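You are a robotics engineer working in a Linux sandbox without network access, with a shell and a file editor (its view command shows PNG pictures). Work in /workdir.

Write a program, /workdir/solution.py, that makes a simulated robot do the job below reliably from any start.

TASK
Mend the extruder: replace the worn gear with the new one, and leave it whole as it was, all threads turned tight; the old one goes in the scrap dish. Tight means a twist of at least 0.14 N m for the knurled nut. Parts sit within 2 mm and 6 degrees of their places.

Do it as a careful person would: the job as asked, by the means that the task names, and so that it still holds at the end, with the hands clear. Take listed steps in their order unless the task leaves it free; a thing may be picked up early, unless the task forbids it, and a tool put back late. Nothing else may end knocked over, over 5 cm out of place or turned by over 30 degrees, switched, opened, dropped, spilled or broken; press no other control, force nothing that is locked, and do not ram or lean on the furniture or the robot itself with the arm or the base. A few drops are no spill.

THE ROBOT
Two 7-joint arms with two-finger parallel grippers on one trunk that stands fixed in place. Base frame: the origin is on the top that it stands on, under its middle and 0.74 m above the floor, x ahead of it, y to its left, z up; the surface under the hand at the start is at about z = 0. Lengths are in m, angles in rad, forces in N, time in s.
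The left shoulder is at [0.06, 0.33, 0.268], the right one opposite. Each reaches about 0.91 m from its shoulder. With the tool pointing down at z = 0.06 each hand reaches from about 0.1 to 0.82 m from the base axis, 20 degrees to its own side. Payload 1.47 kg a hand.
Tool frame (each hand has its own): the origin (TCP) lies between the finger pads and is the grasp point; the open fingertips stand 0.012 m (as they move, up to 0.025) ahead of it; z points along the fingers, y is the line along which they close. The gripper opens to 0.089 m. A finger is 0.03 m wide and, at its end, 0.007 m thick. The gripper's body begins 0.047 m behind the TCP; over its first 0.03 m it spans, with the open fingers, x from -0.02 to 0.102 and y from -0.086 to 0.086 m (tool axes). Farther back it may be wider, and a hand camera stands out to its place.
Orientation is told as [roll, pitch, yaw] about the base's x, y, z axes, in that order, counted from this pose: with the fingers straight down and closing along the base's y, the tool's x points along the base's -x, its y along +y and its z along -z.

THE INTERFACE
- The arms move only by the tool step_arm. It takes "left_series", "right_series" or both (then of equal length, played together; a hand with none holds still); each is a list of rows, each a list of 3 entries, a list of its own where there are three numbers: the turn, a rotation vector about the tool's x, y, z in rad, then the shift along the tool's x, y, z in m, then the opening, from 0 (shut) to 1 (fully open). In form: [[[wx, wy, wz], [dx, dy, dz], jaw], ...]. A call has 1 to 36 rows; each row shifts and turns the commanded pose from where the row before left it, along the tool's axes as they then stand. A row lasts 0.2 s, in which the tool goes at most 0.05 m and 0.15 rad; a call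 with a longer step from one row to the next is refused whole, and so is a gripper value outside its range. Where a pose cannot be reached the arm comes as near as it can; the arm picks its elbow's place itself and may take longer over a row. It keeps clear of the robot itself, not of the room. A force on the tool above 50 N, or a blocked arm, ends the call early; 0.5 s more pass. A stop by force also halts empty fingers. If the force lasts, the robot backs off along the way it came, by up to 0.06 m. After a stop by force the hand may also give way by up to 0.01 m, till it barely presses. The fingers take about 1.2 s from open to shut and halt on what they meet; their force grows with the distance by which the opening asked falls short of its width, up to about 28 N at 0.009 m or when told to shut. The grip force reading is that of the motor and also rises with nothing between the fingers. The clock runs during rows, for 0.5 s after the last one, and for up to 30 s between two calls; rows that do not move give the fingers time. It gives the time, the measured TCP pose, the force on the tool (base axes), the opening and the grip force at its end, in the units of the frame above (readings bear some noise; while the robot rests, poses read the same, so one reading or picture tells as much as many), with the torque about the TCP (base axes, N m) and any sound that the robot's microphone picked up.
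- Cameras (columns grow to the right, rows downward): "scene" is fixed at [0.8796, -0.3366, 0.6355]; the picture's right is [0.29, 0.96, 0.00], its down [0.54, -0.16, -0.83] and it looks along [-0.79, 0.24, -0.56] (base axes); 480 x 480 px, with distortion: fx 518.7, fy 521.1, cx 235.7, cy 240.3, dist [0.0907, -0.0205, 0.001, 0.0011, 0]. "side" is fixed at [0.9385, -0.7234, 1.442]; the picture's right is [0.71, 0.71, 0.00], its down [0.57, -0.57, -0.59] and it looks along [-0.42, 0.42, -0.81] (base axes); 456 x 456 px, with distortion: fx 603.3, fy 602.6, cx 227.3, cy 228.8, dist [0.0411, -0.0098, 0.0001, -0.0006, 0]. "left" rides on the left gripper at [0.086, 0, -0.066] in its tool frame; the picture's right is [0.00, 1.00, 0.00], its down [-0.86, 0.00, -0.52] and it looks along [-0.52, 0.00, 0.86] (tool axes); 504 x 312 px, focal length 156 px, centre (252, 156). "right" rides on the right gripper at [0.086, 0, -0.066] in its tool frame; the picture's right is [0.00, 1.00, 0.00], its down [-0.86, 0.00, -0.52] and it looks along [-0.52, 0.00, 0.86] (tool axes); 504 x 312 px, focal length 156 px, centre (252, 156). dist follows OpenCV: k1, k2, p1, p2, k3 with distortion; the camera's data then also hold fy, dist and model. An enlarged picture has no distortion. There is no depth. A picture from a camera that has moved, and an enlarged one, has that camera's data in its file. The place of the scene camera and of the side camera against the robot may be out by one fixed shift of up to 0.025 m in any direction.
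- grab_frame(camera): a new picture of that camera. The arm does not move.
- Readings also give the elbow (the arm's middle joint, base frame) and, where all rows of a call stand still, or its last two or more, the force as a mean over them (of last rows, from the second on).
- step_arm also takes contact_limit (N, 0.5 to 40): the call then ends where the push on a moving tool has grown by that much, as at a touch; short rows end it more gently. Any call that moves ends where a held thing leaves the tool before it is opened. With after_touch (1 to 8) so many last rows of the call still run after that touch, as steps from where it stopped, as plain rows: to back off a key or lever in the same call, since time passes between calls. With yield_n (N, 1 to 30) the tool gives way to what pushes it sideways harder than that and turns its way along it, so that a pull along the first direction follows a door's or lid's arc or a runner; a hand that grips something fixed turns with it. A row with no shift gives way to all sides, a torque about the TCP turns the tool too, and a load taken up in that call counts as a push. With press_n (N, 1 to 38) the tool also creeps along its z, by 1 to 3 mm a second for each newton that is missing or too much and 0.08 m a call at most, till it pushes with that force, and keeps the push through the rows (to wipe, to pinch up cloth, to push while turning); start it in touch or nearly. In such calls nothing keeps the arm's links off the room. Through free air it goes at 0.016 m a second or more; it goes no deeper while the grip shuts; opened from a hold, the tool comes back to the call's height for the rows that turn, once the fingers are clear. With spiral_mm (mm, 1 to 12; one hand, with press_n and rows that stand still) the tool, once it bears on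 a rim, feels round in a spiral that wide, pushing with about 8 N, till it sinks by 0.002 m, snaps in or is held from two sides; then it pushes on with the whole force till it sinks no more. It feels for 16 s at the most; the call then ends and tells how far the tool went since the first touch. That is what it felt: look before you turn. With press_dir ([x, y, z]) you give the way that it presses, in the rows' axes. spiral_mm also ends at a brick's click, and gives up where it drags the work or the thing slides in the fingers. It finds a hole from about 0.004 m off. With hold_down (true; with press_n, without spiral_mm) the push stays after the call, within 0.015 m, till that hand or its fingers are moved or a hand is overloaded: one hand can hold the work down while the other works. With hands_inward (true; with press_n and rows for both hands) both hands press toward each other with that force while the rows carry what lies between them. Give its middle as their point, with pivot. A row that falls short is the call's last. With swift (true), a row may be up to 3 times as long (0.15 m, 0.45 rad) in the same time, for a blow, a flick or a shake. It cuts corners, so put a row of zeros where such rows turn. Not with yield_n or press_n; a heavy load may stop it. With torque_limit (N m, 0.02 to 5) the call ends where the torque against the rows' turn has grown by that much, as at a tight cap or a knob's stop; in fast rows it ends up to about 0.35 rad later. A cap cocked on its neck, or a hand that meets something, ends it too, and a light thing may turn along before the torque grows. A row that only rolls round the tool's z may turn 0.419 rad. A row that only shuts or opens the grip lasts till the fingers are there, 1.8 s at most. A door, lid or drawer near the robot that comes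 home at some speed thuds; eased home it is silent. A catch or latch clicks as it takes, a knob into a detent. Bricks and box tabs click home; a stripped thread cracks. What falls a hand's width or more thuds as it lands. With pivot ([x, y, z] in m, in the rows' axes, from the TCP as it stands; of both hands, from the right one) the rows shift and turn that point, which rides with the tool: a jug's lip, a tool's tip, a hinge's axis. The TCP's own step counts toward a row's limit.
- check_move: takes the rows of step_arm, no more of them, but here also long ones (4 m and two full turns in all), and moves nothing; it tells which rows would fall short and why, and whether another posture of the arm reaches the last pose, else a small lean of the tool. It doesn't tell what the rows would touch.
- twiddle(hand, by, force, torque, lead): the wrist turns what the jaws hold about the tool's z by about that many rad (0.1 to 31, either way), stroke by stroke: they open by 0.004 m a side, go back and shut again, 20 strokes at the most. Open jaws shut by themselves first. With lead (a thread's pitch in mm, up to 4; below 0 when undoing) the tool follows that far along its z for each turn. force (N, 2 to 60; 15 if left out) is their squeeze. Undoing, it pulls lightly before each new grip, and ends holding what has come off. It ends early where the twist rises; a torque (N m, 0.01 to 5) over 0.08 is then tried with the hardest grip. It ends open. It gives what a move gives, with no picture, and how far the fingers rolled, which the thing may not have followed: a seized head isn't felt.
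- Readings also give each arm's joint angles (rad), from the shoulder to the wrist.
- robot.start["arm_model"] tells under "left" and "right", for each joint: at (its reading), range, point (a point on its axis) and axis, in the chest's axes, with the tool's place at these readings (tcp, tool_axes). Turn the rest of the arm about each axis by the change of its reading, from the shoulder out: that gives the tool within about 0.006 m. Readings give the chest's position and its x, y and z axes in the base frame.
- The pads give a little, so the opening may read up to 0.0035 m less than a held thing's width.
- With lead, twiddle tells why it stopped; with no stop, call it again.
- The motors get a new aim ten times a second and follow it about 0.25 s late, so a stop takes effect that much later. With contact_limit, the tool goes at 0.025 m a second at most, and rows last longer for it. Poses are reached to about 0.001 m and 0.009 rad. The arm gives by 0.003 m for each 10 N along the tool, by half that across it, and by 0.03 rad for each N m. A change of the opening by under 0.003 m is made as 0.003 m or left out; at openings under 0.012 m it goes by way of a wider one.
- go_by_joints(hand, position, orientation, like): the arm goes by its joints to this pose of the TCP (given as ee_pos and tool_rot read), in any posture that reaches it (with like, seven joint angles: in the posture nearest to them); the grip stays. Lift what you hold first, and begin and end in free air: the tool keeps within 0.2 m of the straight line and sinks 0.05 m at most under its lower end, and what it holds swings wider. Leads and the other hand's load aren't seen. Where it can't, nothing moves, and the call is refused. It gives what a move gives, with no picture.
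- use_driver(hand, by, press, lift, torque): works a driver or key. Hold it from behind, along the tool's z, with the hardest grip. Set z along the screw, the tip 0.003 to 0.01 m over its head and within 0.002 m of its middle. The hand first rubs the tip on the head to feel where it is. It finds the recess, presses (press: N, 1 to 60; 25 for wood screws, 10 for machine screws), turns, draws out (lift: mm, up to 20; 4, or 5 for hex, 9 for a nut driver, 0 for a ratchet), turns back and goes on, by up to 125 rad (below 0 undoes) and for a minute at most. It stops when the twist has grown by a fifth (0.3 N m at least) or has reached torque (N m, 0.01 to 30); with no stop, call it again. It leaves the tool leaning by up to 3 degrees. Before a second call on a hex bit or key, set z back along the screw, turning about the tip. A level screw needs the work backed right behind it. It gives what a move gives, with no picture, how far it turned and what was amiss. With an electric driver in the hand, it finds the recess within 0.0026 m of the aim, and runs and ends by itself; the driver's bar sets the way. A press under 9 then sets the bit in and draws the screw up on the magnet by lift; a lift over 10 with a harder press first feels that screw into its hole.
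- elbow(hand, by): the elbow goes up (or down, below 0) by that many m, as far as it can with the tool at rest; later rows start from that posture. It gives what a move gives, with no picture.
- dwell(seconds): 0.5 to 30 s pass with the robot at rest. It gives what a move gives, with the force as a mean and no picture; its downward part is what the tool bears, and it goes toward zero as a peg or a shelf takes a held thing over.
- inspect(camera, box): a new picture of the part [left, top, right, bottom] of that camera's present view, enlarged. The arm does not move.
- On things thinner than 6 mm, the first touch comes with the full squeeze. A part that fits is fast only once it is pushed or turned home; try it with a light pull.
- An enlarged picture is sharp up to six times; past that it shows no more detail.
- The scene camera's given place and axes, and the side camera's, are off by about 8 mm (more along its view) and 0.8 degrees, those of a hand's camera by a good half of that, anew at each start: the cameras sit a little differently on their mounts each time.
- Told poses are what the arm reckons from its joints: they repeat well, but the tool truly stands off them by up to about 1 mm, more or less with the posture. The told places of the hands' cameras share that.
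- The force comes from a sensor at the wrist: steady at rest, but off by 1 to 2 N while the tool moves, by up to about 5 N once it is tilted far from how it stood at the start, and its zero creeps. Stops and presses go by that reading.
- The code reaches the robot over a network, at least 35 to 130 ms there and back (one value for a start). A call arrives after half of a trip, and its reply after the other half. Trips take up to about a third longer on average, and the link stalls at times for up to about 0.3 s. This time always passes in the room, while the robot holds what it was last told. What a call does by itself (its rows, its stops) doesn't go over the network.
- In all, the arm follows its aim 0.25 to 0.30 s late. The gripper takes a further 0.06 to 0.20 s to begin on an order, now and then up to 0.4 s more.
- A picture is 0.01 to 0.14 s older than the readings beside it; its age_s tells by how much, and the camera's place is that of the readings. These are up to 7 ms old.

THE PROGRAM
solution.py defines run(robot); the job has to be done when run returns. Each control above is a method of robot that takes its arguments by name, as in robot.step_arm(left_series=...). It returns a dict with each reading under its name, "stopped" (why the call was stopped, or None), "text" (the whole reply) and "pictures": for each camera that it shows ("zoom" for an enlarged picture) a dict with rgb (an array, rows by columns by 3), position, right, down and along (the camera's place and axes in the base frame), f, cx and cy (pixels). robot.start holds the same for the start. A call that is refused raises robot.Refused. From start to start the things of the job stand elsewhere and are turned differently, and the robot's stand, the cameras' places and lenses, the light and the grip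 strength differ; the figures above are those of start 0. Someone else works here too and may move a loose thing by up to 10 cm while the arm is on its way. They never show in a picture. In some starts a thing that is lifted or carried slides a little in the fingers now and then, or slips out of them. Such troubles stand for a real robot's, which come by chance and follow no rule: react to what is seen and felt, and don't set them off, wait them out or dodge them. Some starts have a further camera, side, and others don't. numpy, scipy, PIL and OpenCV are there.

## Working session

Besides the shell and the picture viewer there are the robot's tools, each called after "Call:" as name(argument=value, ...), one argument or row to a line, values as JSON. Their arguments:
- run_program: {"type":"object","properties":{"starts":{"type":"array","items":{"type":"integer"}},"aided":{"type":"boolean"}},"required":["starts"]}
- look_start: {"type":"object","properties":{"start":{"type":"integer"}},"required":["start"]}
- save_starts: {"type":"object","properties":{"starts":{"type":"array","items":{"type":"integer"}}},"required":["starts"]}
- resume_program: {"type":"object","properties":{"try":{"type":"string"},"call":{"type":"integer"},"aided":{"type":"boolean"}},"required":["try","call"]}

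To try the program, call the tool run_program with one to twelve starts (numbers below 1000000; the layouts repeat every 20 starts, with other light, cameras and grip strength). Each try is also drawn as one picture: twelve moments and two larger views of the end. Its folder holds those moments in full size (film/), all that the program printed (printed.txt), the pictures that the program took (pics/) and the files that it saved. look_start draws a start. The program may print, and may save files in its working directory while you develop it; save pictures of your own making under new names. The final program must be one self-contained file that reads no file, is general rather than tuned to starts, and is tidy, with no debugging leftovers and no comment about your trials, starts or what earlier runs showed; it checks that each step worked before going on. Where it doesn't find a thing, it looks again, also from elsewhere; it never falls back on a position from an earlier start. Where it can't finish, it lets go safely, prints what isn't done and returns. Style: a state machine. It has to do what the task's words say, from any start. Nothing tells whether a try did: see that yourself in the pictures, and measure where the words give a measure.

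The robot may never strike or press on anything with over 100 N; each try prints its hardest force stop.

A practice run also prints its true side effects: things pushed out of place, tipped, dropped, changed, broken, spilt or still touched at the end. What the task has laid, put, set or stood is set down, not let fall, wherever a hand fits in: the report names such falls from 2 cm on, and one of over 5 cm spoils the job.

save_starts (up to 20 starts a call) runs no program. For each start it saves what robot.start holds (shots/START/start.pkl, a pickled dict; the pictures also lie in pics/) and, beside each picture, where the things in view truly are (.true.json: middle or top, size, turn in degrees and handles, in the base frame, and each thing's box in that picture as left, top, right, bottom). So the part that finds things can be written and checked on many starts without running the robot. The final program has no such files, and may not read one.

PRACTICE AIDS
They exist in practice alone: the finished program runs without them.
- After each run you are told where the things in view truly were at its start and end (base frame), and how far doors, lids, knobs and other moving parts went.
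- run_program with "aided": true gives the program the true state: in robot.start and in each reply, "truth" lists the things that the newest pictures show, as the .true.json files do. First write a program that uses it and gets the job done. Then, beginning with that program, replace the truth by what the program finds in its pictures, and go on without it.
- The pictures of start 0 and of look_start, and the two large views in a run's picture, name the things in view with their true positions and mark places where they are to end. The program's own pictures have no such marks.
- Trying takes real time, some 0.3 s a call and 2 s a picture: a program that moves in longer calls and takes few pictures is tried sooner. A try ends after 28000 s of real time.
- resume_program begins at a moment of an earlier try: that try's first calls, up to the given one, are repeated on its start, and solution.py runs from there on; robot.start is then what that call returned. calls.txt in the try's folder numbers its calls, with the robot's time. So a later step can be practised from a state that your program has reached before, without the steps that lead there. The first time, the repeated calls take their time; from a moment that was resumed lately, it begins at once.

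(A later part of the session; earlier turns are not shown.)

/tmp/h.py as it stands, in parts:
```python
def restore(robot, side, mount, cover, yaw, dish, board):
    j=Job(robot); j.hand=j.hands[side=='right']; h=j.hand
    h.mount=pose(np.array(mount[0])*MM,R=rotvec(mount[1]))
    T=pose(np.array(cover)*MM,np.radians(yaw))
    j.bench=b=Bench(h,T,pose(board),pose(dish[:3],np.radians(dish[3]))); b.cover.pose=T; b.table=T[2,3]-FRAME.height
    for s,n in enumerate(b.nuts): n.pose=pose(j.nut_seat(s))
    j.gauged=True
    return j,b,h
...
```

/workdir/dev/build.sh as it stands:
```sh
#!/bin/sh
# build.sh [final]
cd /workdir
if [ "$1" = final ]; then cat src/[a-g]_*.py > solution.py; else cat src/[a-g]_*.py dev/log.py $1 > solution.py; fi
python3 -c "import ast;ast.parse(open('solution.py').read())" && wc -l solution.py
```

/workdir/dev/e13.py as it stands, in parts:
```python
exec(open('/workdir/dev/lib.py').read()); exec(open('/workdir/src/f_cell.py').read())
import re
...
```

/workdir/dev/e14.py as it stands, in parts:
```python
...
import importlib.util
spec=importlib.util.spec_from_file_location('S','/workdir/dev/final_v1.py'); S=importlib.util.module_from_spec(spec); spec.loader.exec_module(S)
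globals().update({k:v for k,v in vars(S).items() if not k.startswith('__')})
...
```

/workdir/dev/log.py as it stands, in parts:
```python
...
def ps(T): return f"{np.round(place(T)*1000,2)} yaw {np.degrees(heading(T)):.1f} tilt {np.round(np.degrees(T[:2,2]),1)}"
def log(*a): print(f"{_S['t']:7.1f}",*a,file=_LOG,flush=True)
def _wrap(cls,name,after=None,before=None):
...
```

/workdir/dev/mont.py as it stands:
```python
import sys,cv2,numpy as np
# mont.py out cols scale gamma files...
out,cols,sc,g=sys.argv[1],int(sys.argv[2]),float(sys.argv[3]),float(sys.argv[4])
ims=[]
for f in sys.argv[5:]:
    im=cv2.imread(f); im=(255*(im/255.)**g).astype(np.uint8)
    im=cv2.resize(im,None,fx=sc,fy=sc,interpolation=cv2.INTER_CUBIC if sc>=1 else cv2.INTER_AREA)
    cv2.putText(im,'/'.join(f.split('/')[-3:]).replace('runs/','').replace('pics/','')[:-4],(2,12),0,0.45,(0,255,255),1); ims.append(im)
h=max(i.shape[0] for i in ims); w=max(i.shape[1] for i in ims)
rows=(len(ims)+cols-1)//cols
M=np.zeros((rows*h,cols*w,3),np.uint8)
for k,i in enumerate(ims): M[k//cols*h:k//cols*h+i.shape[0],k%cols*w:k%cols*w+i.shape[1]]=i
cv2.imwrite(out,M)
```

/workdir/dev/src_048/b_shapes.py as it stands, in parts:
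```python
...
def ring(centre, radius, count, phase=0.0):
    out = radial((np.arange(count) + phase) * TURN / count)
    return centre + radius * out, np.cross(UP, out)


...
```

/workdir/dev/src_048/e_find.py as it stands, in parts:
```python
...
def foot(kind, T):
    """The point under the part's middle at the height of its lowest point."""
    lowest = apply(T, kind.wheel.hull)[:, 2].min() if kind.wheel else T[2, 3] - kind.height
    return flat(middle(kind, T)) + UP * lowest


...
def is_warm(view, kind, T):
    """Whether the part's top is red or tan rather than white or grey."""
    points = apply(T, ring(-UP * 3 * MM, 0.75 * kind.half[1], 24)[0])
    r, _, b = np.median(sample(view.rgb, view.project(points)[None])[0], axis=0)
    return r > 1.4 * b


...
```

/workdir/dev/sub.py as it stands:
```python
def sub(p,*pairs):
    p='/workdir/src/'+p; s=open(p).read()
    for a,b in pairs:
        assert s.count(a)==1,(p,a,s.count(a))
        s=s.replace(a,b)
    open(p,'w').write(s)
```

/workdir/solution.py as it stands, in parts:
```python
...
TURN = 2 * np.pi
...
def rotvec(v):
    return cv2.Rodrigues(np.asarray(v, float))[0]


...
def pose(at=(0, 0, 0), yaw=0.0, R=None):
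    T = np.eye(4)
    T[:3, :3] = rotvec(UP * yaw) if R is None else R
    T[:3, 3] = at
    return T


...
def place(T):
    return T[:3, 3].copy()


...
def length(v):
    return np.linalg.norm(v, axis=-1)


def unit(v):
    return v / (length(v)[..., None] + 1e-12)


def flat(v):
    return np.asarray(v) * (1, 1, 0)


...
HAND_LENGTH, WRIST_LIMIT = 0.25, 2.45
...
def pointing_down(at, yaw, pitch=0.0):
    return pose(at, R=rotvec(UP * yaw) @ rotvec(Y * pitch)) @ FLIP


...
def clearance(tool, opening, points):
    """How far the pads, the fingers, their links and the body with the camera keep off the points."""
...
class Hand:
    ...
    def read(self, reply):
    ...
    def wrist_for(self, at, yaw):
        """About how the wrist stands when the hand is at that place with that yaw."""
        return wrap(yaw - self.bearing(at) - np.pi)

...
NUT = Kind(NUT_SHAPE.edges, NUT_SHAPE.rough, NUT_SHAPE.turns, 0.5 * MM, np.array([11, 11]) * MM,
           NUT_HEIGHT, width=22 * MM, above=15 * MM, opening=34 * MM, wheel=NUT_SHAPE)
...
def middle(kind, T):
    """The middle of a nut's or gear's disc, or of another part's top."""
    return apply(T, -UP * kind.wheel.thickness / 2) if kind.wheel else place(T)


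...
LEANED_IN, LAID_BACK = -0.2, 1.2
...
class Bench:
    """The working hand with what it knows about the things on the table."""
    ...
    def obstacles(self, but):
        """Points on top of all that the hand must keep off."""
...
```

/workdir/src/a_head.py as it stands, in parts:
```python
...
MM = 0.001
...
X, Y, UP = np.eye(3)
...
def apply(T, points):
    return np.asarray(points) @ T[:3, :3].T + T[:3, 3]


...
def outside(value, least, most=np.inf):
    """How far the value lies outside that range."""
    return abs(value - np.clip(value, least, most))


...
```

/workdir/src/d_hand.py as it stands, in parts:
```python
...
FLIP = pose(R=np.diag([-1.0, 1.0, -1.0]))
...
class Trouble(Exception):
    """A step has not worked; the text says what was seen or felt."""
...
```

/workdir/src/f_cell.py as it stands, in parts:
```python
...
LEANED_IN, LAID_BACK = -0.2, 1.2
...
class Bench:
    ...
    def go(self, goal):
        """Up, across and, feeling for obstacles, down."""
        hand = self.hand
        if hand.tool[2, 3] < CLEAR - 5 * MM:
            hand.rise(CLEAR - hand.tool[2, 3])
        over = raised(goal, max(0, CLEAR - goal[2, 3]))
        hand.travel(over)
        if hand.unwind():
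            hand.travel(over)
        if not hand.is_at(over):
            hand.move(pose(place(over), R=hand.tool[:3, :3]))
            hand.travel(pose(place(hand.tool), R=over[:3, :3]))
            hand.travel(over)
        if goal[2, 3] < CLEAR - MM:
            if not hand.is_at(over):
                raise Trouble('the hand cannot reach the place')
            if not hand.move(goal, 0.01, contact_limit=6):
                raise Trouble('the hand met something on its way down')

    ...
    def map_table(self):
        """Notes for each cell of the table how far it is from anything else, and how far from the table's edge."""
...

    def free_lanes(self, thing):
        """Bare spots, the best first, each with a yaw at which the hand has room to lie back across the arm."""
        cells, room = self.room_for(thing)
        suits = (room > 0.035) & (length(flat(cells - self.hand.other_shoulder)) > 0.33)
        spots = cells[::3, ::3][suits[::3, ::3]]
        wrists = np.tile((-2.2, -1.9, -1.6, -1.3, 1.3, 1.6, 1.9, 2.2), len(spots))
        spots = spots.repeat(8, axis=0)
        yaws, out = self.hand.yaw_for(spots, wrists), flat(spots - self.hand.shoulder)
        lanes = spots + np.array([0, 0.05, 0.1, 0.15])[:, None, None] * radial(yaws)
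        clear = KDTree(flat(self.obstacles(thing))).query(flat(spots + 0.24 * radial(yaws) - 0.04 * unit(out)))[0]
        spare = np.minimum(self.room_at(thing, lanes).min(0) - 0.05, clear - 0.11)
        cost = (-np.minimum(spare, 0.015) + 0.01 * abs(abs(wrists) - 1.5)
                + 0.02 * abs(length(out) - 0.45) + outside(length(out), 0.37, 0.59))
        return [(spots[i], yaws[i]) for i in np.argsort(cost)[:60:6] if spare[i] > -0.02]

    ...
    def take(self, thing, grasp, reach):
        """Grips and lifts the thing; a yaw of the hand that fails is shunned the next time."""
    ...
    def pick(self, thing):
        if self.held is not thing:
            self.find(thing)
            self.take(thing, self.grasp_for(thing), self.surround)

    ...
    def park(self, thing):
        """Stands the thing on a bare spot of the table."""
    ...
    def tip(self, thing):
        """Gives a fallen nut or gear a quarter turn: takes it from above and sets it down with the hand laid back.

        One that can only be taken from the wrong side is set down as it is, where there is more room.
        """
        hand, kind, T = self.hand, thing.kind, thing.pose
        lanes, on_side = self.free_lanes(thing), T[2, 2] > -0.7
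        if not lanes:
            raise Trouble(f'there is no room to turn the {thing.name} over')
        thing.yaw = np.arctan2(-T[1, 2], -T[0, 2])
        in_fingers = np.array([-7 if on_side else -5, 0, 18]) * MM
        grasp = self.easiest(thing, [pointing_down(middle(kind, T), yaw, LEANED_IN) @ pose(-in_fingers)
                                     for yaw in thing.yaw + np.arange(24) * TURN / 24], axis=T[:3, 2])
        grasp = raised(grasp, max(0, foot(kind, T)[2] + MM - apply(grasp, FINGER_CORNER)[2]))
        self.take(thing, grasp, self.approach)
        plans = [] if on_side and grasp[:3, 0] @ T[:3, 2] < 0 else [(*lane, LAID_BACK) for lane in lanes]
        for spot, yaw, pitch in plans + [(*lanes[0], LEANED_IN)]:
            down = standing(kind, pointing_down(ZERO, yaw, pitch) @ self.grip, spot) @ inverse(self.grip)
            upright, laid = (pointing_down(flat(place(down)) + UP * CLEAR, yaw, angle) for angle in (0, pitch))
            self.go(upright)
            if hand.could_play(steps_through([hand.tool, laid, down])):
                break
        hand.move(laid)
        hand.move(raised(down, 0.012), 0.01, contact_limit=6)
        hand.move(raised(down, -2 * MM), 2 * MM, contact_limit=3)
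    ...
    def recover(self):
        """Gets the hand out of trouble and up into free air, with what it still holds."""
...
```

```bash
cd /workdir; cat > /tmp/s.py <<'E'
import sys; sys.path.insert(0,'/workdir/dev')
from sub import sub
sub('e_find.py',("points = apply(T, ring(-UP * 3 * MM, 0.75 * kind.half[1], 24)[0])","points = apply(T, ring(-UP * 3 * MM, 0.75, 24)[0] * (*kind.half, 1))"))
sub('f_cell.py',("raise Trouble('the hand met something on its way down')","raise Trouble(f'on the way down: {hand.stopped}')"))
E
python3 /tmp/s.py; cat runs/053_start78/printed.txt | cut -c1-150; echo; cat runs/053_start80/printed.txt | cut -c1-150; cat dev/e14.py | head -20
```

```text
park_cover: the hand met something on its way down
park_cover: the cover has slipped out
park_cover: the cover does not stand between the fingers
park_cover: the cover lay hemmed in
The extruder is mended.

park_cover: stopped in row 6 (left hand): the held thing left the tool; the commanded pose is now the measured one
park_cover: a finger met something beside the cover
park_cover: the cover lay hemmed in
fit_gear: the new gear does not stand between the fingers
fit_cover: the cover has slipped out
fit_cover: stopped in row 1 (left hand): the held thing left the tool; the commanded pose is now the measured one
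fit_cover: the cover lay hemmed in
start_nut: the nut lay hemmed in
start_nut: the nut is not clearly seen standing
start_nut: the nut is not clearly seen standing
start_nut: stopped in row 3 (left hand): the held thing left the tool; the commanded pose is now the measured one
start_nut: the nut lay hemmed in
The extruder is mended.
import sys,glob,json,cv2,numpy as np
import importlib.util
spec=importlib.util.spec_from_file_location('S','/workdir/dev/final_v1.py'); S=importlib.util.module_from_spec(spec); spec.loader.exec_module(S)
globals().update({k:v for k,v in vars(S).items() if not k.startswith('__')})
np.set_printoptions(precision=2,suppress=True)
CAMERA = pose((0.0863, 0, -0.0655), R=rotvec(Y * -0.5443) @ rotvec(UP * TURN / 4))
def load(f,mount=np.eye(4)):
    j=json.load(open(f[:-3]+'json')); j['rgb']=cv2.imread(f)[:,:,::-1]; return View(j,mount)
def mount_of(run):
    fs=sorted(glob.glob(f'/workdir/runs/{run}/pics/*_zoom.png'))
    v=load(fs[0]); g=patch(v,'red',FRAME.height,2*COVER_HALF).pose
    V=[load(f) for f in fs[1:10]]; F=[detect(v,COVER,[g],.02,.012) for v in V]
    return calibrate(V,F)[0]
if __name__=='__main__':
    run='051_start61'; m=mount_of(run); print(place(m)*1000,turn_of(m))
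    for n in (284,290,294,316,322,325,348,353,357,379,385,388,410,415,419,441,446,449):
        v=load(f'/workdir/runs/{run}/pics/{n}_zoom.png',m); tool=v.told@inverse(CAMERA)
        guess=tool@pose(UP*GEAR.above)@FLIP
        leans=np.outer(np.arange(-5,6)*.1,tool[:3,1])
        a=pin_down(v,GEAR,guess); b=pin_down(v,GEAR,guess,7*MM,8*MM,leans)
```

```bash
cd /workdir; grep -E 'STATE|TROUBLE|HUNT|accept|spot' runs/053_start80/log.txt | sed 's/  */ /g; s/ min elbow.*//; s/stopped in row/r/' | cut -c1-125 | awk '$1>200' | head -230
```

```text
 201.6 accept nut v36 True q0.96 [ 256.48 -116.94 97.34] yaw 11.4 tilt [ 0.1 -0.3]
 211.6 accept nut v37 True q0.96 [ 256.27 -116.84 98.03] yaw 14.7 tilt [ 0.2 -0.3]
 221.6 accept nut v38 True q0.94 [ 257.26 -115.67 98.65] yaw 19.8 tilt [ 0.1 -0.3]
 233.1 accept nut v39 True q0.96 [ 257.38 -115.85 99.21] yaw 23.9 tilt [ 0.2 -0.3]
 242.8 accept nut v40 True q0.95 [ 257.13 -115.64 99.8 ] yaw 28.9 tilt [ 0.3 -0.3]
 254.3 accept nut v41 True q0.93 [ 257.47 -115.48 100.53] yaw 34.4 tilt [ 0.3 -0.2]
 262.0 accept nut v42 True q0.99 [ 257.44 -115.6 100.46] yaw 44.8 tilt [0.3 0. ]
 289.6 STATE park_nut 1
 289.6 spot nut [ 0.42 -0.135 -0.0005]
 304.5 accept nut v45 True q1.00 [ 420.13 -135.03 12.36] yaw -145.7 tilt [-0.2 0.2]
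 304.5 STATE park_cover 0
 307.3 accept cover v46 True q0.89 [ 270.38 -150.62 83.69] yaw 109.7 tilt [-0.2 0.2]
 312.6 accept cover v47 True q0.91 [ 270.38 -150.29 83.29] yaw 109.9 tilt [-0. -0.1]
 317.9 spot cover [ 0.475 -0.065 -0.0005]
 320.7 TROUBLE park_cover Trouble('r 6 (left hand): the held thing left the tool; the commanded pose is now the measured one'
 320.7 STATE recover 0
 323.6 STATE park_cover 0
 324.4 accept cover v49 False q0.25 [455.85 -61.6 126.25] yaw 137.2 tilt [0.3 1.8]
 324.4 HUNT cover [ 0.4582 -0.0766 0.1279]
 325.8 accept cover v51 True q0.97 [443.8 -87.61 6.14] yaw 12.6 tilt [ 0.5 -0.4]
 330.4 accept cover v52 True q1.00 [443.91 -87.43 7.21] yaw -167.5 tilt [-0.1 -0.1]
 338.9 TROUBLE park_cover Trouble('a finger met something beside the cover')
 338.9 STATE recover 0
 345.1 STATE park_cover 0
 346.0 accept cover v53 True q0.98 [444.19 -87.57 7.35] yaw -167.5 tilt [-0.1 -0.1]
 364.7 TROUBLE park_cover Trouble('the cover lay hemmed in')
 364.7 STATE recover 0
 370.0 STATE park_cover 0
 372.2 accept cover v54 True q1.00 [508.35 -88.3 7.12] yaw -167.8 tilt [-0.2 -0.1]
 381.1 accept cover v55 True q0.94 [507.91 -88.19 7.57] yaw -167.9 tilt [-0.1 -0. ]
 386.1 spot cover [ 0.25 -0.01 -0.0005]
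 400.1 accept cover v58 True q0.98 [250.34 -10.41 6.99] yaw -137.9 tilt [-0.1 0.2]
 400.1 STATE scrap_gear 0
 406.0 accept worn gear v60 True q0.86 [ 268.54 -145.07 75.01] yaw 4.0 tilt [ 0. -0.2]
 411.6 accept worn gear v61 True q0.76 [ 268.09 -144.87 74.68] yaw 4.0 tilt [-0. 0.]
 432.1 STATE scrap_gear 0
 434.8 STATE fit_gear 0
 434.8 HUNT new gear [0.4187 0.1056 0.006 ]
 437.6 accept new gear v71 True q1.00 [434.16 91.79 23.72] yaw 1.3 tilt [0.2 0.2]
 440.2 accept new gear v72 True q1.00 [434.25 91.8 23.52] yaw 1.2 tilt [-0.2 0.1]
 447.6 accept new gear v73 False q0.14 [435.82 92.42 24.22] yaw 8.7 tilt [-6.1 1.2]
 447.6 TROUBLE fit_gear Trouble('the new gear does not stand between the fingers')
 447.6 STATE recover 0
 454.4 STATE fit_gear 0
 456.5 accept new gear v74 False q0.08 [438.24 104.36 23.75] yaw 4.9 tilt [-1.2 0.7]
 456.5 HUNT new gear [0.4343 0.0918 0.0195]
 459.0 accept new gear v76 True q0.99 [405.53 120.34 24.01] yaw 1.2 tilt [0.1 0.1]
 462.1 accept new gear v77 True q1.00 [404.83 121.07 23.25] yaw 1.2 tilt [-0. 0.1]
 469.8 accept new gear v78 True q0.96 [404.8 120.85 22.9 ] yaw 1.2 tilt [-0.1 0.1]
 478.6 accept extruder v80 True q0.86 [ 269.84 -150.55 83.82] yaw 109.9 tilt [0. 0.]
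 499.6 accept extruder v87 True q0.78 [ 269.94 -150.34 83.82] yaw 109.9 tilt [0. 0.]
 499.6 accept new gear v88 True q0.98 [ 267.91 -145.21 75.73] yaw -79.8 tilt [0.1 0. ]
 499.6 STATE fit_cover 0
 503.6 accept cover v89 True q1.00 [250.37 -10.38 7.44] yaw -137.9 tilt [-0. 0.1]
 512.1 accept cover v90 True q0.95 [250.26 -10.44 7.41] yaw -138.0 tilt [-0.1 -0. ]
 518.3 TROUBLE fit_cover Trouble('the cover has slipped out')
 518.3 STATE recover 0
 526.0 STATE fit_cover 0
 526.9 accept cover v91 True q0.61 [254.53 -8.78 21.07] yaw -138.4 tilt [-5.3 -6.1]
 534.9 accept cover v92 True q0.60 [251.59 -7.35 15.15] yaw -137.1 tilt [-4.8 -2.9]
 538.6 TROUBLE fit_cover Trouble('r 1 (left hand): the held thing left the tool; the commanded pose is now the measured one')
 538.6 STATE recover 0
 544.7 STATE fit_cover 0
 545.7 accept cover v93 True q1.00 [244.79 -1.63 7.15] yaw -144.5 tilt [-0.2 0.1]
 560.1 TROUBLE fit_cover Trouble('the cover lay hemmed in')
 560.1 STATE recover 0
 565.6 STATE fit_cover 0
 567.2 accept cover v94 True q1.00 [258.14 -3.22 7.01] yaw -144.4 tilt [-0.1 -0. ]
 576.0 accept cover v95 True q0.94 [257.84 -3.16 7.34] yaw -144.4 tilt [-0. -0.2]
 585.8 accept extruder v97 True q0.62 [ 270.05 -150.33 83.82] yaw 109.7 tilt [0. 0.]
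 599.1 accept cover v102 True q0.98 [ 269.82 -150.33 83.46] yaw 109.7 tilt [-0.3 0.2]
 599.1 STATE start_nut 0
 600.7 accept nut v103 True q0.92 [385.29 -57. 12.11] yaw -147.4 tilt [ 0.1 -0. ]
 601.7 accept nut v104 True q0.97 [385.03 -57.04 11.95] yaw -147.5 tilt [ 0.2 -0.3]
 610.5 accept nut v105 True q0.99 [385.08 -57.03 12.52] yaw -147.5 tilt [-0.1 0.3]
 640.1 STATE tighten_nut 0
 644.0 accept nut v114 True q0.94 [ 282.15 -185.76 100.38] yaw 65.0 tilt [-0.3 -0.2]
 653.8 accept nut v115 True q0.93 [ 282.16 -186.02 99.78] yaw 72.0 tilt [-0.3 -0.2]
 665.5 accept nut v116 True q0.93 [ 281.64 -185.99 99.2 ] yaw 78.6 tilt [-0.3 -0.2]
 675.0 accept nut v117 True q0.90 [ 281.67 -186.07 98.59] yaw 84.9 tilt [-0.2 -0.2]
 685.0 accept nut v118 True q0.91 [ 279.96 -187.01 97.75] yaw 90.9 tilt [-0.1 -0.3]
 699.2 accept nut v119 True q0.94 [ 280.67 -186.93 97.7 ] yaw 98.5 tilt [-0.1 -0.3]
 713.8 accept nut v120 True q0.91 [ 280.94 -186.64 96.98] yaw 105.6 tilt [-0. -0.3]
 727.2 accept nut v121 True q0.92 [ 281.11 -186.99 96.61] yaw 119.3 tilt [-0.1 0.2]
 745.1 STATE start_nut 1
 746.5 accept nut v122 False q0.06 [ 432.55 -124.06 14.04] yaw -146.8 tilt [-7. -6.7]
 746.5 HUNT nut [ 0.4202 -0.1351 0.0074]
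 748.0 accept nut v124 True q0.86 [ 453.86 -133.07 10.98] yaw 7.4 tilt [ 0.6 -0.3]
 750.0 accept nut v125 True q0.84 [ 453.53 -132.43 -0.61] yaw 172.1 tilt [0. 0.1]
 801.2 accept nut v128 True q0.70 [251.96 -17.2 9.92] yaw -12.8 tilt [-55.8 12.8]
 827.3 TROUBLE start_nut Trouble('the nut lay hemmed in')
 827.3 STATE recover 1
 832.0 STATE start_nut 1
 841.3 accept nut v131 True q0.68 [252.51 -13.64 10.25] yaw -11.7 tilt [-56.1 11.8]
 889.3 accept nut v135 True q0.68 [ 418.13 -128.67 9.61] yaw 74.1 tilt [-16.1 -55. ]
 939.3 accept nut v139 True q0.68 [ 418.85 -129.77 10.53] yaw 74.1 tilt [-15.8 -55.1]
 989.2 accept nut v143 True q0.69 [ 418.37 -129.74 9.49] yaw 73.5 tilt [-16.1 -55. ]
 1038.8 accept nut v147 True q0.69 [ 416.01 -128.34 10. ] yaw 79.4 tilt [-13.5 -55.7]
 1088.7 accept nut v151 True q0.68 [ 418.94 -129.5 10.11] yaw 73.8 tilt [-16.2 -55. ]
 1131.6 TROUBLE start_nut Trouble('the nut is not clearly seen standing')
 1131.6 STATE recover 1
 1133.7 STATE start_nut 1
 1142.2 accept nut v155 True q0.70 [ 419.52 -129.79 10.27] yaw 74.5 tilt [-15.5 -55.2]
 1193.6 accept nut v159 True q0.69 [ 418.62 -130.35 10.22] yaw 74.4 tilt [-16. -55.]
 1245.3 accept nut v163 True q0.68 [ 418.8 -129.99 9.71] yaw 75.3 tilt [-15.5 -55.2]
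 1298.7 accept nut v167 True q0.70 [ 418.83 -129.75 9.63] yaw 74.2 tilt [-15.7 -55.1]
 1350.5 accept nut v171 True q0.71 [ 418.25 -129.71 9.84] yaw 74.5 tilt [-15.8 -55.1]
 1402.5 accept nut v175 True q0.70 [ 419.03 -130.04 9.98] yaw 73.9 tilt [-16.1 -55. ]
 1446.2 TROUBLE start_nut Trouble('the nut is not clearly seen standing')
 1446.2 STATE recover 1
 1447.4 STATE start_nut 1
 1455.9 accept nut v179 True q0.70 [ 419.45 -129.17 9.85] yaw 75.0 tilt [-15.1 -55.3]
 1509.5 accept nut v183 True q0.72 [ 418.27 -129.45 9.68] yaw 74.1 tilt [-15.6 -55.1]
 1562.1 accept nut v187 True q0.68 [ 418.97 -129.82 9.4 ] yaw 73.7 tilt [-15.8 -55.1]
 1614.9 accept nut v191 True q0.70 [ 417.86 -129.12 9.6 ] yaw 74.8 tilt [-15.2 -55.2]
 1667.5 accept nut v195 True q0.70 [ 419.05 -129.64 9.43] yaw 72.7 tilt [-16. -55.]
 1695.9 TROUBLE start_nut Trouble('r 3 (left hand): the held thing left the tool; the commanded pose is now the measured one'
 1695.9 STATE recover 1
 1698.4 STATE start_nut 1
 1707.3 accept nut v199 False q0.25 [ 403.07 -107.28 137.51] yaw -6.8 tilt [-31.8 36.9]
 1707.3 HUNT nut [ 0.4207 -0.1257 0.1279]
 1731.5 accept nut v203 True q0.91 [450.45 -19.75 0.46] yaw -57.6 tilt [ 9.4 -6.9]
 1800.4 accept nut v207 True q0.70 [251.21 -25. 10.38] yaw -6.6 tilt [-56.9 6.6]
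 1827.9 TROUBLE start_nut Trouble('the nut lay hemmed in')
 1827.9 STATE recover 1
 1832.6 STATE start_nut 1
 1841.9 accept nut v210 True q0.73 [251.3 -22.64 9.53] yaw -7.1 tilt [-56.9 7. ]
 1893.8 accept nut v214 True q0.68 [ 418.35 -129.77 9.98] yaw 74.1 tilt [-15.3 -55.2]
 1945.8 accept nut v218 True q0.70 [ 418.98 -128.94 10.28] yaw 73.5 tilt [-16.2 -55. ]
 2000.3 accept nut v222 True q0.70 [ 419.13 -129.64 9.78] yaw 74.1 tilt [-15.5 -55.2]
 2057.2 accept nut v226 False q0.08 [ 411.22 -123.46 28.96] yaw 16.8 tilt [23.3 30. ]
 2057.2 HUNT nut [ 0.42 -0.125 0.0106]
 2070.5 accept nut v230 False q0.96 [ 280.98 -186.9 96.75] yaw 6.4 tilt [0.5 0.2]
 2070.5 accept nut v231 False q0.97 [ 280.84 -186.91 96.61] yaw 6.4 tilt [0.4 0.4]
 2086.8 accept nut v236 False q0.32 [ 231.66 -123.66 9.88] yaw 17.1 tilt [54.8 16.4]
 2103.4 accept nut v239 False q0.39 [ 252.26 -156.38 30.82] yaw 6.4 tilt [-3. -3.7]
 2119.9 accept nut v242 False q0.23 [ 260.56 -122.82 42.93] yaw 6.9 tilt [-4.2 19.2]
 2134.3 accept nut v246 True q0.97 [489.52 53.13 18.2 ] yaw 7.9 tilt [-0.2 -0.9]
 2138.7 accept nut v247 True q0.98 [488.92 54.09 18.93] yaw 7.9 tilt [0.2 0.7]
 2139.7 accept nut v248 True q1.00 [489.04 53.86 19.29] yaw 7.9 tilt [0.3 0.5]
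 2147.6 accept nut v249 True q0.90 [488.65 53.43 18.73] yaw 7.9 tilt [-0.2 -0.2]
 2177.2 STATE tighten_nut 1
 2181.3 accept nut v256 True q0.90 [ 258.51 -115.95 100.98] yaw 91.8 tilt [-0.1 -0.3]
 2191.9 accept nut v257 True q0.93 [ 258.31 -116.01 100.17] yaw 103.0 tilt [-0.3 -0.3]
 2202.1 accept nut v258 True q0.96 [ 258.35 -116.04 99.46] yaw 113.3 tilt [-0.2 -0.3]
 2211.9 accept nut v259 True q0.94 [ 258.46 -116.13 99.02] yaw 124.3 tilt [-0.1 -0.3]
 2222.0 accept nut v260 True q0.95 [ 258.49 -116.03 98.18] yaw 136.0 tilt [-0. -0.3]
 2232.3 accept nut v261 True q0.96 [ 258.4 -116.19 97.38] yaw 133.9 tilt [-0.1 -0.3]
 2246.9 accept nut v262 True q0.96 [ 258.36 -116.21 97.17] yaw 132.6 tilt [-0.1 -0.3]
 2257.7 accept nut v263 True q0.95 [ 258.15 -116.1 96.27] yaw 144.8 tilt [-0.1 0. ]
 2269.9 accept nut v264 True q0.94 [ 258.05 -116.09 96.38] yaw 145.2 tilt [-0.1 0. ]
 2286.2 STATE inspect 0
 2288.5 accept cover v265 True q0.83 [ 269.09 -151.18 83.35] yaw 107.4 tilt [-0.2 0. ]
 2289.6 accept nut v266 True q0.94 [ 280.96 -186.76 96.76] yaw 126.4 tilt [-0.2 0.6]
 2290.8 accept cover v267 True q0.80 [ 269.08 -151.07 83.04] yaw 107.4 tilt [-0.3 -0. ]
 2291.8 accept nut v268 True q0.96 [ 258.21 -115.86 96.32] yaw 157.3 tilt [0.1 0.3]
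 2295.2 STATE let_go 1
 2295.2 STATE withdraw 1
```

```bash
cd /workdir; dev/lg 053_start80 889 940 170; cat runs/053_start80/log.txt | grep -m3 calibrated
```

```text
 889.3 . l [ 420.9 -123.6 144.7] y0.24 wr-1.83 q3 0.51 ex0.21 F [-0.2 0.2 0.4] Tz 0.0 w 0.0286 
 889.3 accept nut v135 True q0.68 [ 418.13 -128.67 9.61] yaw 74.1 tilt [-16.1 -55. ]
 897.2 . l [ 420.8 -123.9 144.8] y0.24 wr-1.82 q3 0.51 ex0.21 F [-0.2 0.1 0.3] Tz 0.01 w 0.0343 
 904.3 . l [ 423.7 -108.9 145.9] y-1.86 wr1.94 q3 -0.08 ex0.16 F [-0.3 0.1 0.4] Tz 0.01 w 0.0343 
 908.7 . l [ 423.4 -108.8 50.7] y-1.86 wr1.85 q3 -0.08 ex0.18 F [-0.3 -0.1 0.5] Tz 0.01 w 0.0343 
 910.7 . l [ 422.3 -113.4 27.2] y-1.86 wr1.84 q3 -0.06 ex0.19 F [-0.1 0.2 0.8] Tz 0.02 w 0.0343 stopped in row 5 (left hand): FORCE 
 912.1 . l [ 422.4 -113.4 27.7] y-1.86 wr1.84 q3 -0.06 ex0.19 F [-0.1 -0.1 1.7] Tz 0.01 w 0.0211 
 914.2 . l [ 422.3 -113.5 47.6] y-1.86 wr1.86 q3 -0.07 ex0.18 F [ 0. 0.3 -0.2] Tz 0.01 w 0.0211 
 914.2 grip nut v137 True q0.80 [ 12.2 0.05 -20.25] yaw -144.7 tilt [56.2 0.2] | at [ 417.39 -128.78 29.68]
 915.6 . l [ 422.6 -112.7 144.5] y-1.85 wr1.94 q3 -0.11 ex0.16 F [-0.3 0.4 -0.1] Tz 0.02 w 0.0211 
 916.8 . l [ 423.9 -115. 145.7] y-1.84 wr2.13 q3 -0.16 ex0.15 F [-0.1 -0.1 0.1] Tz 0.01 w 0.0211 
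 917.9 . l [ 421.6 -115.1 145.3] y-1.85 wr1.95 q3 -0.10 ex0.15 F [-0.4 0.3 -0.2] Tz 0.02 w 0.0211 
 922.7 . l [ 423.4 -113.5 38.9] y-1.84 wr1.86 q3 -0.06 ex0.18 F [0.2 0. 0.2] Tz 0.0 w 0.0211 
 925.1 . l [ 422.7 -114.5 27.8] y-1.84 wr1.86 q3 -0.06 ex0.19 F [-0.4 -0.1 1.2] Tz 0.02 w 0.0211 stopped in row 7 (left hand): FORCE 
 926.4 . l [ 422.7 -114.4 27.7] y-1.84 wr1.86 q3 -0.06 ex0.19 F [-0.5 0.2 0.5] Tz 0.03 w 0.0286 
 928.4 . l [ 422.7 -114.2 58. ] y-1.84 wr1.89 q3 -0.07 ex0.18 F [ 0.1 0.2 -0.1] Tz 0.0 w 0.0286 
 929.6 . l [ 423. -114. 144.5] y-1.84 wr1.96 q3 -0.10 ex0.16 F [-0.1 0.2 -0.1] Tz 0.0 w 0.0286 
 930.8 . l [ 423.4 -115. 145.5] y-1.84 wr2.13 q3 -0.15 ex0.16 F [-0.1 0.6 1.1] Tz 0.01 w 0.0286 
 931.8 . l [ 420.2 -124.8 144.3] y-2.04 wr1.96 q3 -0.11 ex0.16 F [-0.1 0.5 0.1] Tz 0.01 w 0.0286 
 935.6 . l [ 419.2 -124.6 145.6] y2.24 wr0.07 q3 0.22 ex0.18 F [-0.1 0. 0.4] Tz 0.0 w 0.0286 
 939.3 . l [ 419.9 -125.3 146.4] y0.24 wr-1.81 q3 0.56 ex0.21 F [-0.2 0.2 0.4] Tz 0.01 w 0.0286 
 939.3 accept nut v139 True q0.68 [ 418.85 -129.77 10.53] yaw 74.1 tilt [-15.8 -55.1]
   29.4    calibrated [-2.29  5.95 -4.92] [-0.0011  0.0054  0.0018] [ 269.23 -150.75   83.19] yaw 109.7 tilt [ 0.  -0.1] misfit 0.46
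```

```bash
cd /workdir; python3 dev/mont.py /tmp/m1.png 3 1 0.7 runs/053_start80/v/0134.png runs/053_start80/v/0135.png runs/053_start80/v/0136.png runs/053_start80/v/0137.png runs/053_start80/v/0138.png runs/053_start80/v/0139.png; ls dev; cat dev/x_res.py
```

```text
base.py
build.sh
cal0.pkl
dbg.py
dishdrift.py
dishtrack.py
drift.py
e1.py
e10.py
e11.py
e12.py
e13.py
e14.py
e15.py
e16.py
e17.py
e18.py
e19.py
e2.py
e20.py
e21.py
e3.py
e4.py
e5.py
e6.py
e7.py
e8.py
e9.py
final_v1.py
kin.py
lg
lib.py
log.py
m.png
m2.png
mont.py
scenes.png
src_043
src_048
src_before_flip
src_before_reach
sub.py
sum.py
t1.py
t10.py
t11.py
t12.py
t13.py
t14.py
t15.py
t16.py
t17.py
t18.py
t2.py
t3.py
t4.py
t5.py
t6.py
t7.py
t8.py
t9.py
tr
truth.py
unused.py
vis.py
walls.pkl
x_a.py
x_cap.py
x_creep.py
x_d.py
x_drop.py
x_el.py
x_flip.py
x_look.py
x_pull.py
x_rake.py
x_res.py
x_tw.py

def restore(robot, side, mount, cover, yaw, dish, board):
    j=Job(robot); j.hand=j.hands[side=='right']; h=j.hand
    h.mount=pose(np.array(mount[0])*MM,R=rotvec(mount[1]))
    T=pose(np.array(cover)*MM,np.radians(yaw))
    j.bench=b=Bench(h,T,pose(board),pose(dish[:3],np.radians(dish[3]))); b.cover.pose=T; b.table=T[2,3]-FRAME.height
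    for s,n in enumerate(b.nuts): n.pose=pose(j.nut_seat(s))
    j.gauged=True
    return j,b,h
def r29(robot):
    return restore(robot,'right',([-2.3,2.53,-6.28],[-0.0035,0.0033,-0.0018]),[343.3,-124,83.01],105,(0.302,0.133,0.025,97),(0.393,0.165,0))
```

View /tmp/m1.png

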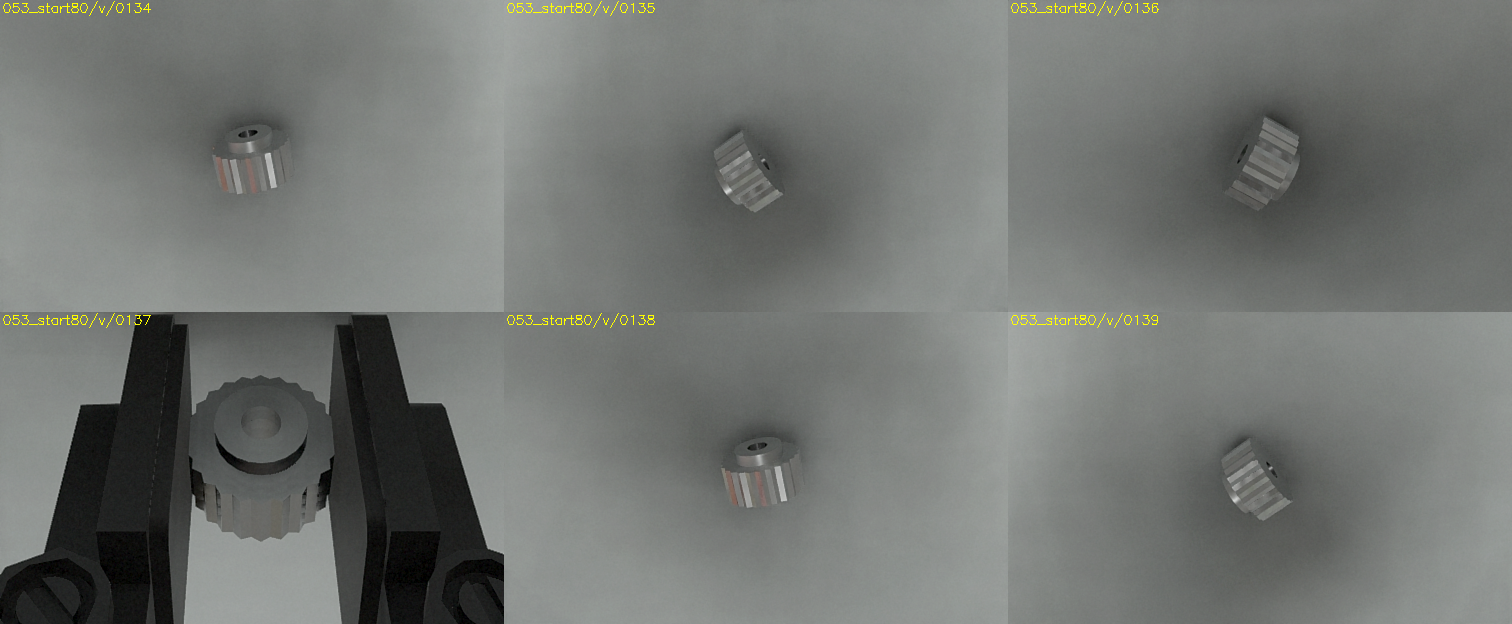

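```bash
cd /workdir; dev/build.sh final; cp solution.py /tmp/cur.py; grep -m3 'patch green' runs/053_start80/log.txt | tail -1; grep 'patch green' runs/053_start80/log.txt | tail -1; cat > /tmp/t.py <<'E'
exec(open('/tmp/cur.py').read())
np.set_printoptions(precision=3,suppress=True)
class H(Hand):
    def __init__(s,side):
        s.side=side; s.sign=1 if side=='left' else -1
        s.shoulder, s.other_shoulder = (np.array([0.06, y * s.sign, 0.268]) for y in (0.33, -0.33))
h=H('left'); T=pose(np.array([269.8,-150.3,83.5])*MM,np.radians(109.7))
b=Bench(h,T,pose((.42,.1,0)),pose((.45,.2,.025))); b.cover.pose=T
b.nuts[0].pose=pose(np.array([281,-187,96.6])*MM); n=b.nuts[1]
ax=unit(np.array([-16.1,-55,0])); n.pose=pose(np.array([418.1,-128.7,9.6])*MM,R=rotvec(unit(np.cross(UP,ax))*np.pi/2))
T=n.pose; n.yaw=np.arctan2(-T[1,2],-T[0,2]); pts=b.obstacles(n)
for k in (-1,0,1,11,12,13):
    yaw=n.yaw+k*TURN/24
    g=pointing_down(middle(NUT,T),yaw,LEANED_IN)@pose(-np.array([-7,0,18])*MM)
    w=apply(g,-UP*HAND_LENGTH)
    print(k,round(yaw,2),round(h.wrist_for(place(g),yaw),2),clearance(g,NUT.opening,pts),length(flat(w-h.shoulder)),length(flat(w-h.other_shoulder)))
E
python3 /tmp/t.py
```

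```text
1636 solution.py
    0.0    patch green v0 q0.98 [328.12  79.78  25.  ] yaw 46.1 tilt [0. 0.]
 2295.2    patch green v270 q0.94 [332.13  78.61  24.49] yaw 134.9 tilt [0. 0.]
-1 1.02 -1.2 -0.019606166506388273 0.6025232930619079 0.362913067618913
0 1.29 -0.94 0.00315414835718994 0.6157164409460798 0.37338328294530815
1 1.55 -0.68 0.024205705191851196 0.6264486736593682 0.3867453771279241
11 4.17 1.91 0.04254879140823802 0.5610087147459325 0.4679311748150359
12 4.43 2.17 0.03878087110509379 0.5464964419387753 0.4596198462091616
13 4.69 2.44 0.035070138549182034 0.534160234361813 0.44843449051397594
```

```bash
cd /workdir; cat > /tmp/s.py <<'E'
import sys; sys.path.insert(0,'/workdir/dev')
from sub import sub
sub('f_cell.py',("""        cost = (-np.minimum(spare, 0.015) + 0.01 * abs(abs(wrists) - 1.5)
                + 0.02 * abs(length(out) - 0.45) + outside(length(out), 0.37, 0.59))
""","""        cost = (-np.minimum(spare, 0.015) + 0.01 * abs(abs(wrists) - 1.5) + 0.02 * abs(length(out) - 0.45)
                + outside(length(out), 0.37, 0.59) + 0.4 * outside(length(flat(spots - place(self.frame.pose))), 0.2))
"""),
("""        One that can only be taken from the wrong side is set down as it is, where there is more room.
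""","""        One that can only be taken from the wrong side is set down as it is, in another place.
"""),
("""        lanes, on_side = self.free_lanes(thing), T[2, 2] > -0.7
        if not lanes:
            raise Trouble(f'there is no room to turn the {thing.name} over')
        thing.yaw = np.arctan2(-T[1, 2], -T[0, 2])
        in_fingers = np.array([-7 if on_side else -5, 0, 18]) * MM
""","""        on_side, thing.yaw = T[2, 2] > -0.7, np.arctan2(-T[1, 2], -T[0, 2])
        in_fingers = np.array([-7 if on_side else -5, 0, 18]) * MM
"""),
("""        self.take(thing, grasp, self.approach)
        plans = [] if on_side and grasp[:3, 0] @ T[:3, 2] < 0 else [(*lane, LAID_BACK) for lane in lanes]
""","""        wrong_side = on_side and grasp[:3, 0] @ T[:3, 2] < 0
        lanes = self.free_lanes(thing, shun=[place(T)] * wrong_side)
        if not lanes:
            raise Trouble(f'there is no room to turn the {thing.name} over')
        self.take(thing, grasp, self.approach)
        plans = [] if wrong_side else [(*lane, LAID_BACK) for lane in lanes]
"""),
("""    def free_lanes(self, thing):
""","""    def free_lanes(self, thing, shun):
"""),
("""        suits = (room > 0.035) & (length(flat(cells - self.hand.other_shoulder)) > 0.33)
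""","""        suits = (room > 0.035) & (length(flat(cells - self.hand.other_shoulder)) > 0.33)
        for spot in shun:
            suits &= length(flat(cells - spot)) > 0.06
"""))
E
python3 /tmp/s.py; cat dev/x_flip.py | head -40; grep -n ' 74[0-9]\.\| 75[0-9]\.' runs/053_start80/calls.txt | head -20; head -3 runs/053_start80/calls.txt; grep -m1 camera runs/053_start80/log.txt
```

```text
_wrap(Bench,'free_lanes',lambda r,b,t: log('   lanes',len(r),r[:2]))
_wrap(Bench,'tip',lambda r,b,t: log('  TIPPED',ps(t.pose)),lambda b,t: log('  TIP',ps(t.pose)))
_wrap(Bench,'study',None,lambda b,t,at: log('  STUDY',at))
def snap(robot,name):
    cv2.imwrite(f'{name}.png',robot.grab_frame(camera='scene')['pictures']['scene']['rgb'][:,:,::-1])
def run(robot):
    j,b,h=r29(robot)
    b.map_table()
    nut=b.nuts[0]; nut.pose=pose((0.38,-0.06,0.013))
    t0=time.process_time()
    _rel=Bench.release
    k=[0]
    def rel(self,*a,**kw):
        k[0]+=1; snap(robot,f'rel{k[0]}'); return _rel(self,*a,**kw)
    Bench.release=rel
    for i in range(3):
        try:
            b.pick(nut); print('picked',ps(FLIP@b.grip)); b.park(nut); print('parked',ps(nut.pose)); break
        except Trouble as e:
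            print('trouble',e); log('TROUBLE',e); b.recover()
511:511 743.0 s twiddle
512:512 743.8 s step_arm
513:513 745.1 s step_arm
514:514 746.5 s step_arm
515:515 746.6 s inspect
516:516 748.0 s step_arm
517:517 748.1 s inspect
518:518 748.4 s inspect
519:519 750.0 s step_arm
520:520 750.1 s inspect
521:521 751.3 s step_arm
522:522 755.6 s step_arm
1 0.1 s grab_frame
2 0.2 s grab_frame
3 0.3 s grab_frame
```

```bash
cd /workdir; cat > /tmp/s.py <<'E'
import sys; sys.path.insert(0,'/workdir/dev')
from sub import sub
sub('f_cell.py',("""        lanes = self.free_lanes(thing, shun=[place(T)] * wrong_side)
""","""        if wrong_side:
            self.bad_spots.append(foot(kind, T))
        lanes = self.free_lanes(thing)
"""),
("""    def free_lanes(self, thing, shun):
""","""    def free_lanes(self, thing):
"""),
("""        for spot in shun:
            suits &= length(flat(cells - spot)) > 0.06
""",""))
E
python3 /tmp/s.py; cat > dev/x_80.py <<'E'
_wrap(Bench,'free_lanes',lambda r,b,t: log('   lanes',len(r),r[:2]))
_wrap(Bench,'tip',lambda r,b,t: log('  TIPPED',ps(t.pose)),lambda b,t: log('  TIP',ps(t.pose)))
def run(robot):
    j,b,h=restore(robot,'left',([-2.29,5.95,-4.92],[-0.0011,0.0054,0.0018]),[269.2,-150.7,83.2],109.7,(0.33,0.079,0.025,46),(0.419,0.106,0))
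    b.map_table()
    nut=b.nuts[1]; nut.pose=pose((0.42,-0.135,0.013))
    for i in range(5):
        try:
            b.pick(nut); print('picked',ps(FLIP@b.grip)); b.park(nut); print('parked',ps(nut.pose)); break
        except Trouble as e:
            print('trouble',e); log('TROUBLE',e); b.recover()
E
cat dev/x_res.py dev/x_80.py > /tmp/h.py; dev/build.sh /tmp/h.py
```

```text
1733 solution.py
```

Call:
resume_program(
  try="053_start80",
  call=514,
)

```text
start 80: the program ran to its end; ended at 881 s after 74 calls; force stops 0; side effects: none; picture: runs/057_start80/film.png
truly, at the start (base frame, m): extruder middle [0.271, -0.154, 0.045], turned 110.0 degrees; new gear middle [0.434, 0.092, 0.015], turned 76.0 degrees; extruder cover middle [0.269, -0.15, 0.08], turned 110.0 degrees; knurled nut middle [0.282, -0.185, 0.09], turned 110.0 degrees; knurled nut middle [0.256, -0.115, 0.09], turned 110.0 degrees; worn gear middle [0.267, -0.145, 0.067], turned 110.0 degrees; scrap dish top [0.332, 0.079, 0.01], turned 135.0 degrees; scrap dish middle [0.332, 0.079, 0.017], turned -45.0 degrees; parts board middle [0.409, 0.098, 0.009], turned 87.0 degrees
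truly, at the end (base frame, m): extruder middle [0.271, -0.155, 0.045], turned 108.0 degrees; new gear middle [0.268, -0.146, 0.067], turned -8.0 degrees; extruder cover middle [0.269, -0.151, 0.08], turned 108.0 degrees; knurled nut middle [0.281, -0.186, 0.09], turned -83.0 degrees; knurled nut middle [0.385, -0.055, 0.007], turned -152.0 degrees; worn gear middle [0.332, 0.079, 0.019], turned 176.0 degrees; scrap dish top [0.332, 0.079, 0.01], turned 135.0 degrees; scrap dish middle [0.332, 0.079, 0.017], turned -45.0 degrees; parts board middle [0.409, 0.098, 0.009], turned 87.0 degrees
picked [ -0.39  -0.49 -15.4 ] yaw -60.2 tilt [ 0.2 -0.6]
parked [385.43 -54.99  12.22] yaw 42.5 tilt [0.4 0.1]
```

```bash
cd /workdir; grep -v ' \. l' runs/057_start80/log.txt | cut -c1-170
```

```text
  746.5      . r [ 379.9 -550.8  299.7] y-0.07 wr-2.42 q3 0.58 ex0.07 F [0.6 0.4 0.9] Tz -0.01 w 0.0887  
  759.1    detect NUT v4 q0.04 [ 411.43 -130.22    9.97] yaw 6.6 tilt [ 3. -2.]
  759.1    accept nut v4 False q0.04 [ 411.43 -130.22    9.97] yaw 6.6 tilt [ 3. -2.]
  759.1   HUNT nut [ 0.42  -0.135  0.008]
  760.9    detect NUT v6 q0.91 [ 453.96 -133.09   11.2 ] yaw 7.2 tilt [-0.5  0.1]
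  760.9    accept nut v6 True q0.91 [ 453.96 -133.09   11.2 ] yaw 7.2 tilt [-0.5  0.1]
  763.2    accept nut v7 True q0.90 [ 453.67 -132.48   -0.93] yaw 172.2 tilt [ 0. -0.]
  763.2   TIP [ 453.67 -132.48   -0.93] yaw 172.2 tilt [ 0. -0.]
  763.2    lanes 10 [(array([ 0.45  ,  0.22  , -0.0005]), np.float64(1.2666828121091203)), (array([ 0.48  ,  0.22  , -0.0005]), np.float64(1.5854412710241894))]
  775.0    grip nut v8 True q0.86 [  2.88  -0.48 -29.74] yaw 36.0 tilt [-11.4   0. ] | at [ 452.58 -132.83   19.32]
  795.8   TIPPED [448.56 215.29  10.34] yaw 80.2 tilt [-16.5 -54. ]
  804.7    accept nut v10 True q0.72 [450.91 216.68   9.6 ] yaw 72.3 tilt [-16.8 -54.8]
  804.7   TIP [450.91 216.68   9.6 ] yaw 72.3 tilt [-16.8 -54.8]
  804.7    lanes 10 [(array([ 0.45  ,  0.22  , -0.0005]), np.float64(1.2666828121091203)), (array([ 0.48  ,  0.22  , -0.0005]), np.float64(1.5854412710241894))]
  833.3    grip nut v12 True q0.88 [  2.76  -0.41 -18.92] yaw -36.7 tilt [-56.2   0. ] | at [451.17 217.32  29.48]
  853.8   TIPPED [450.  220.   12.5] yaw -0.0 tilt [0. 0.]
  854.7    accept nut v13 True q0.78 [450.97 222.54  11.35] yaw 12.4 tilt [ 0.5 -0.4]
  862.9    accept nut v14 True q0.94 [451.05 222.27  12.61] yaw 12.4 tilt [0.1 0.3]
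  867.2    grip nut v15 True q0.87 [ -0.39  -0.49 -15.4 ] yaw -60.2 tilt [ 0.2 -0.6] | at [451.56 221.41  32.59]
  867.2    spot nut [ 0.385  -0.055  -0.0005]
  874.7    grip nut v16 True q0.79 [ -0.26  -0.45 -17.99] yaw -60.1 tilt [ 0.3 -0.4] | at [383.71 -54.56  45.  ]
  881.1    accept nut v17 True q0.88 [385.43 -54.99  12.22] yaw 42.5 tilt [0.4 0.1]
```

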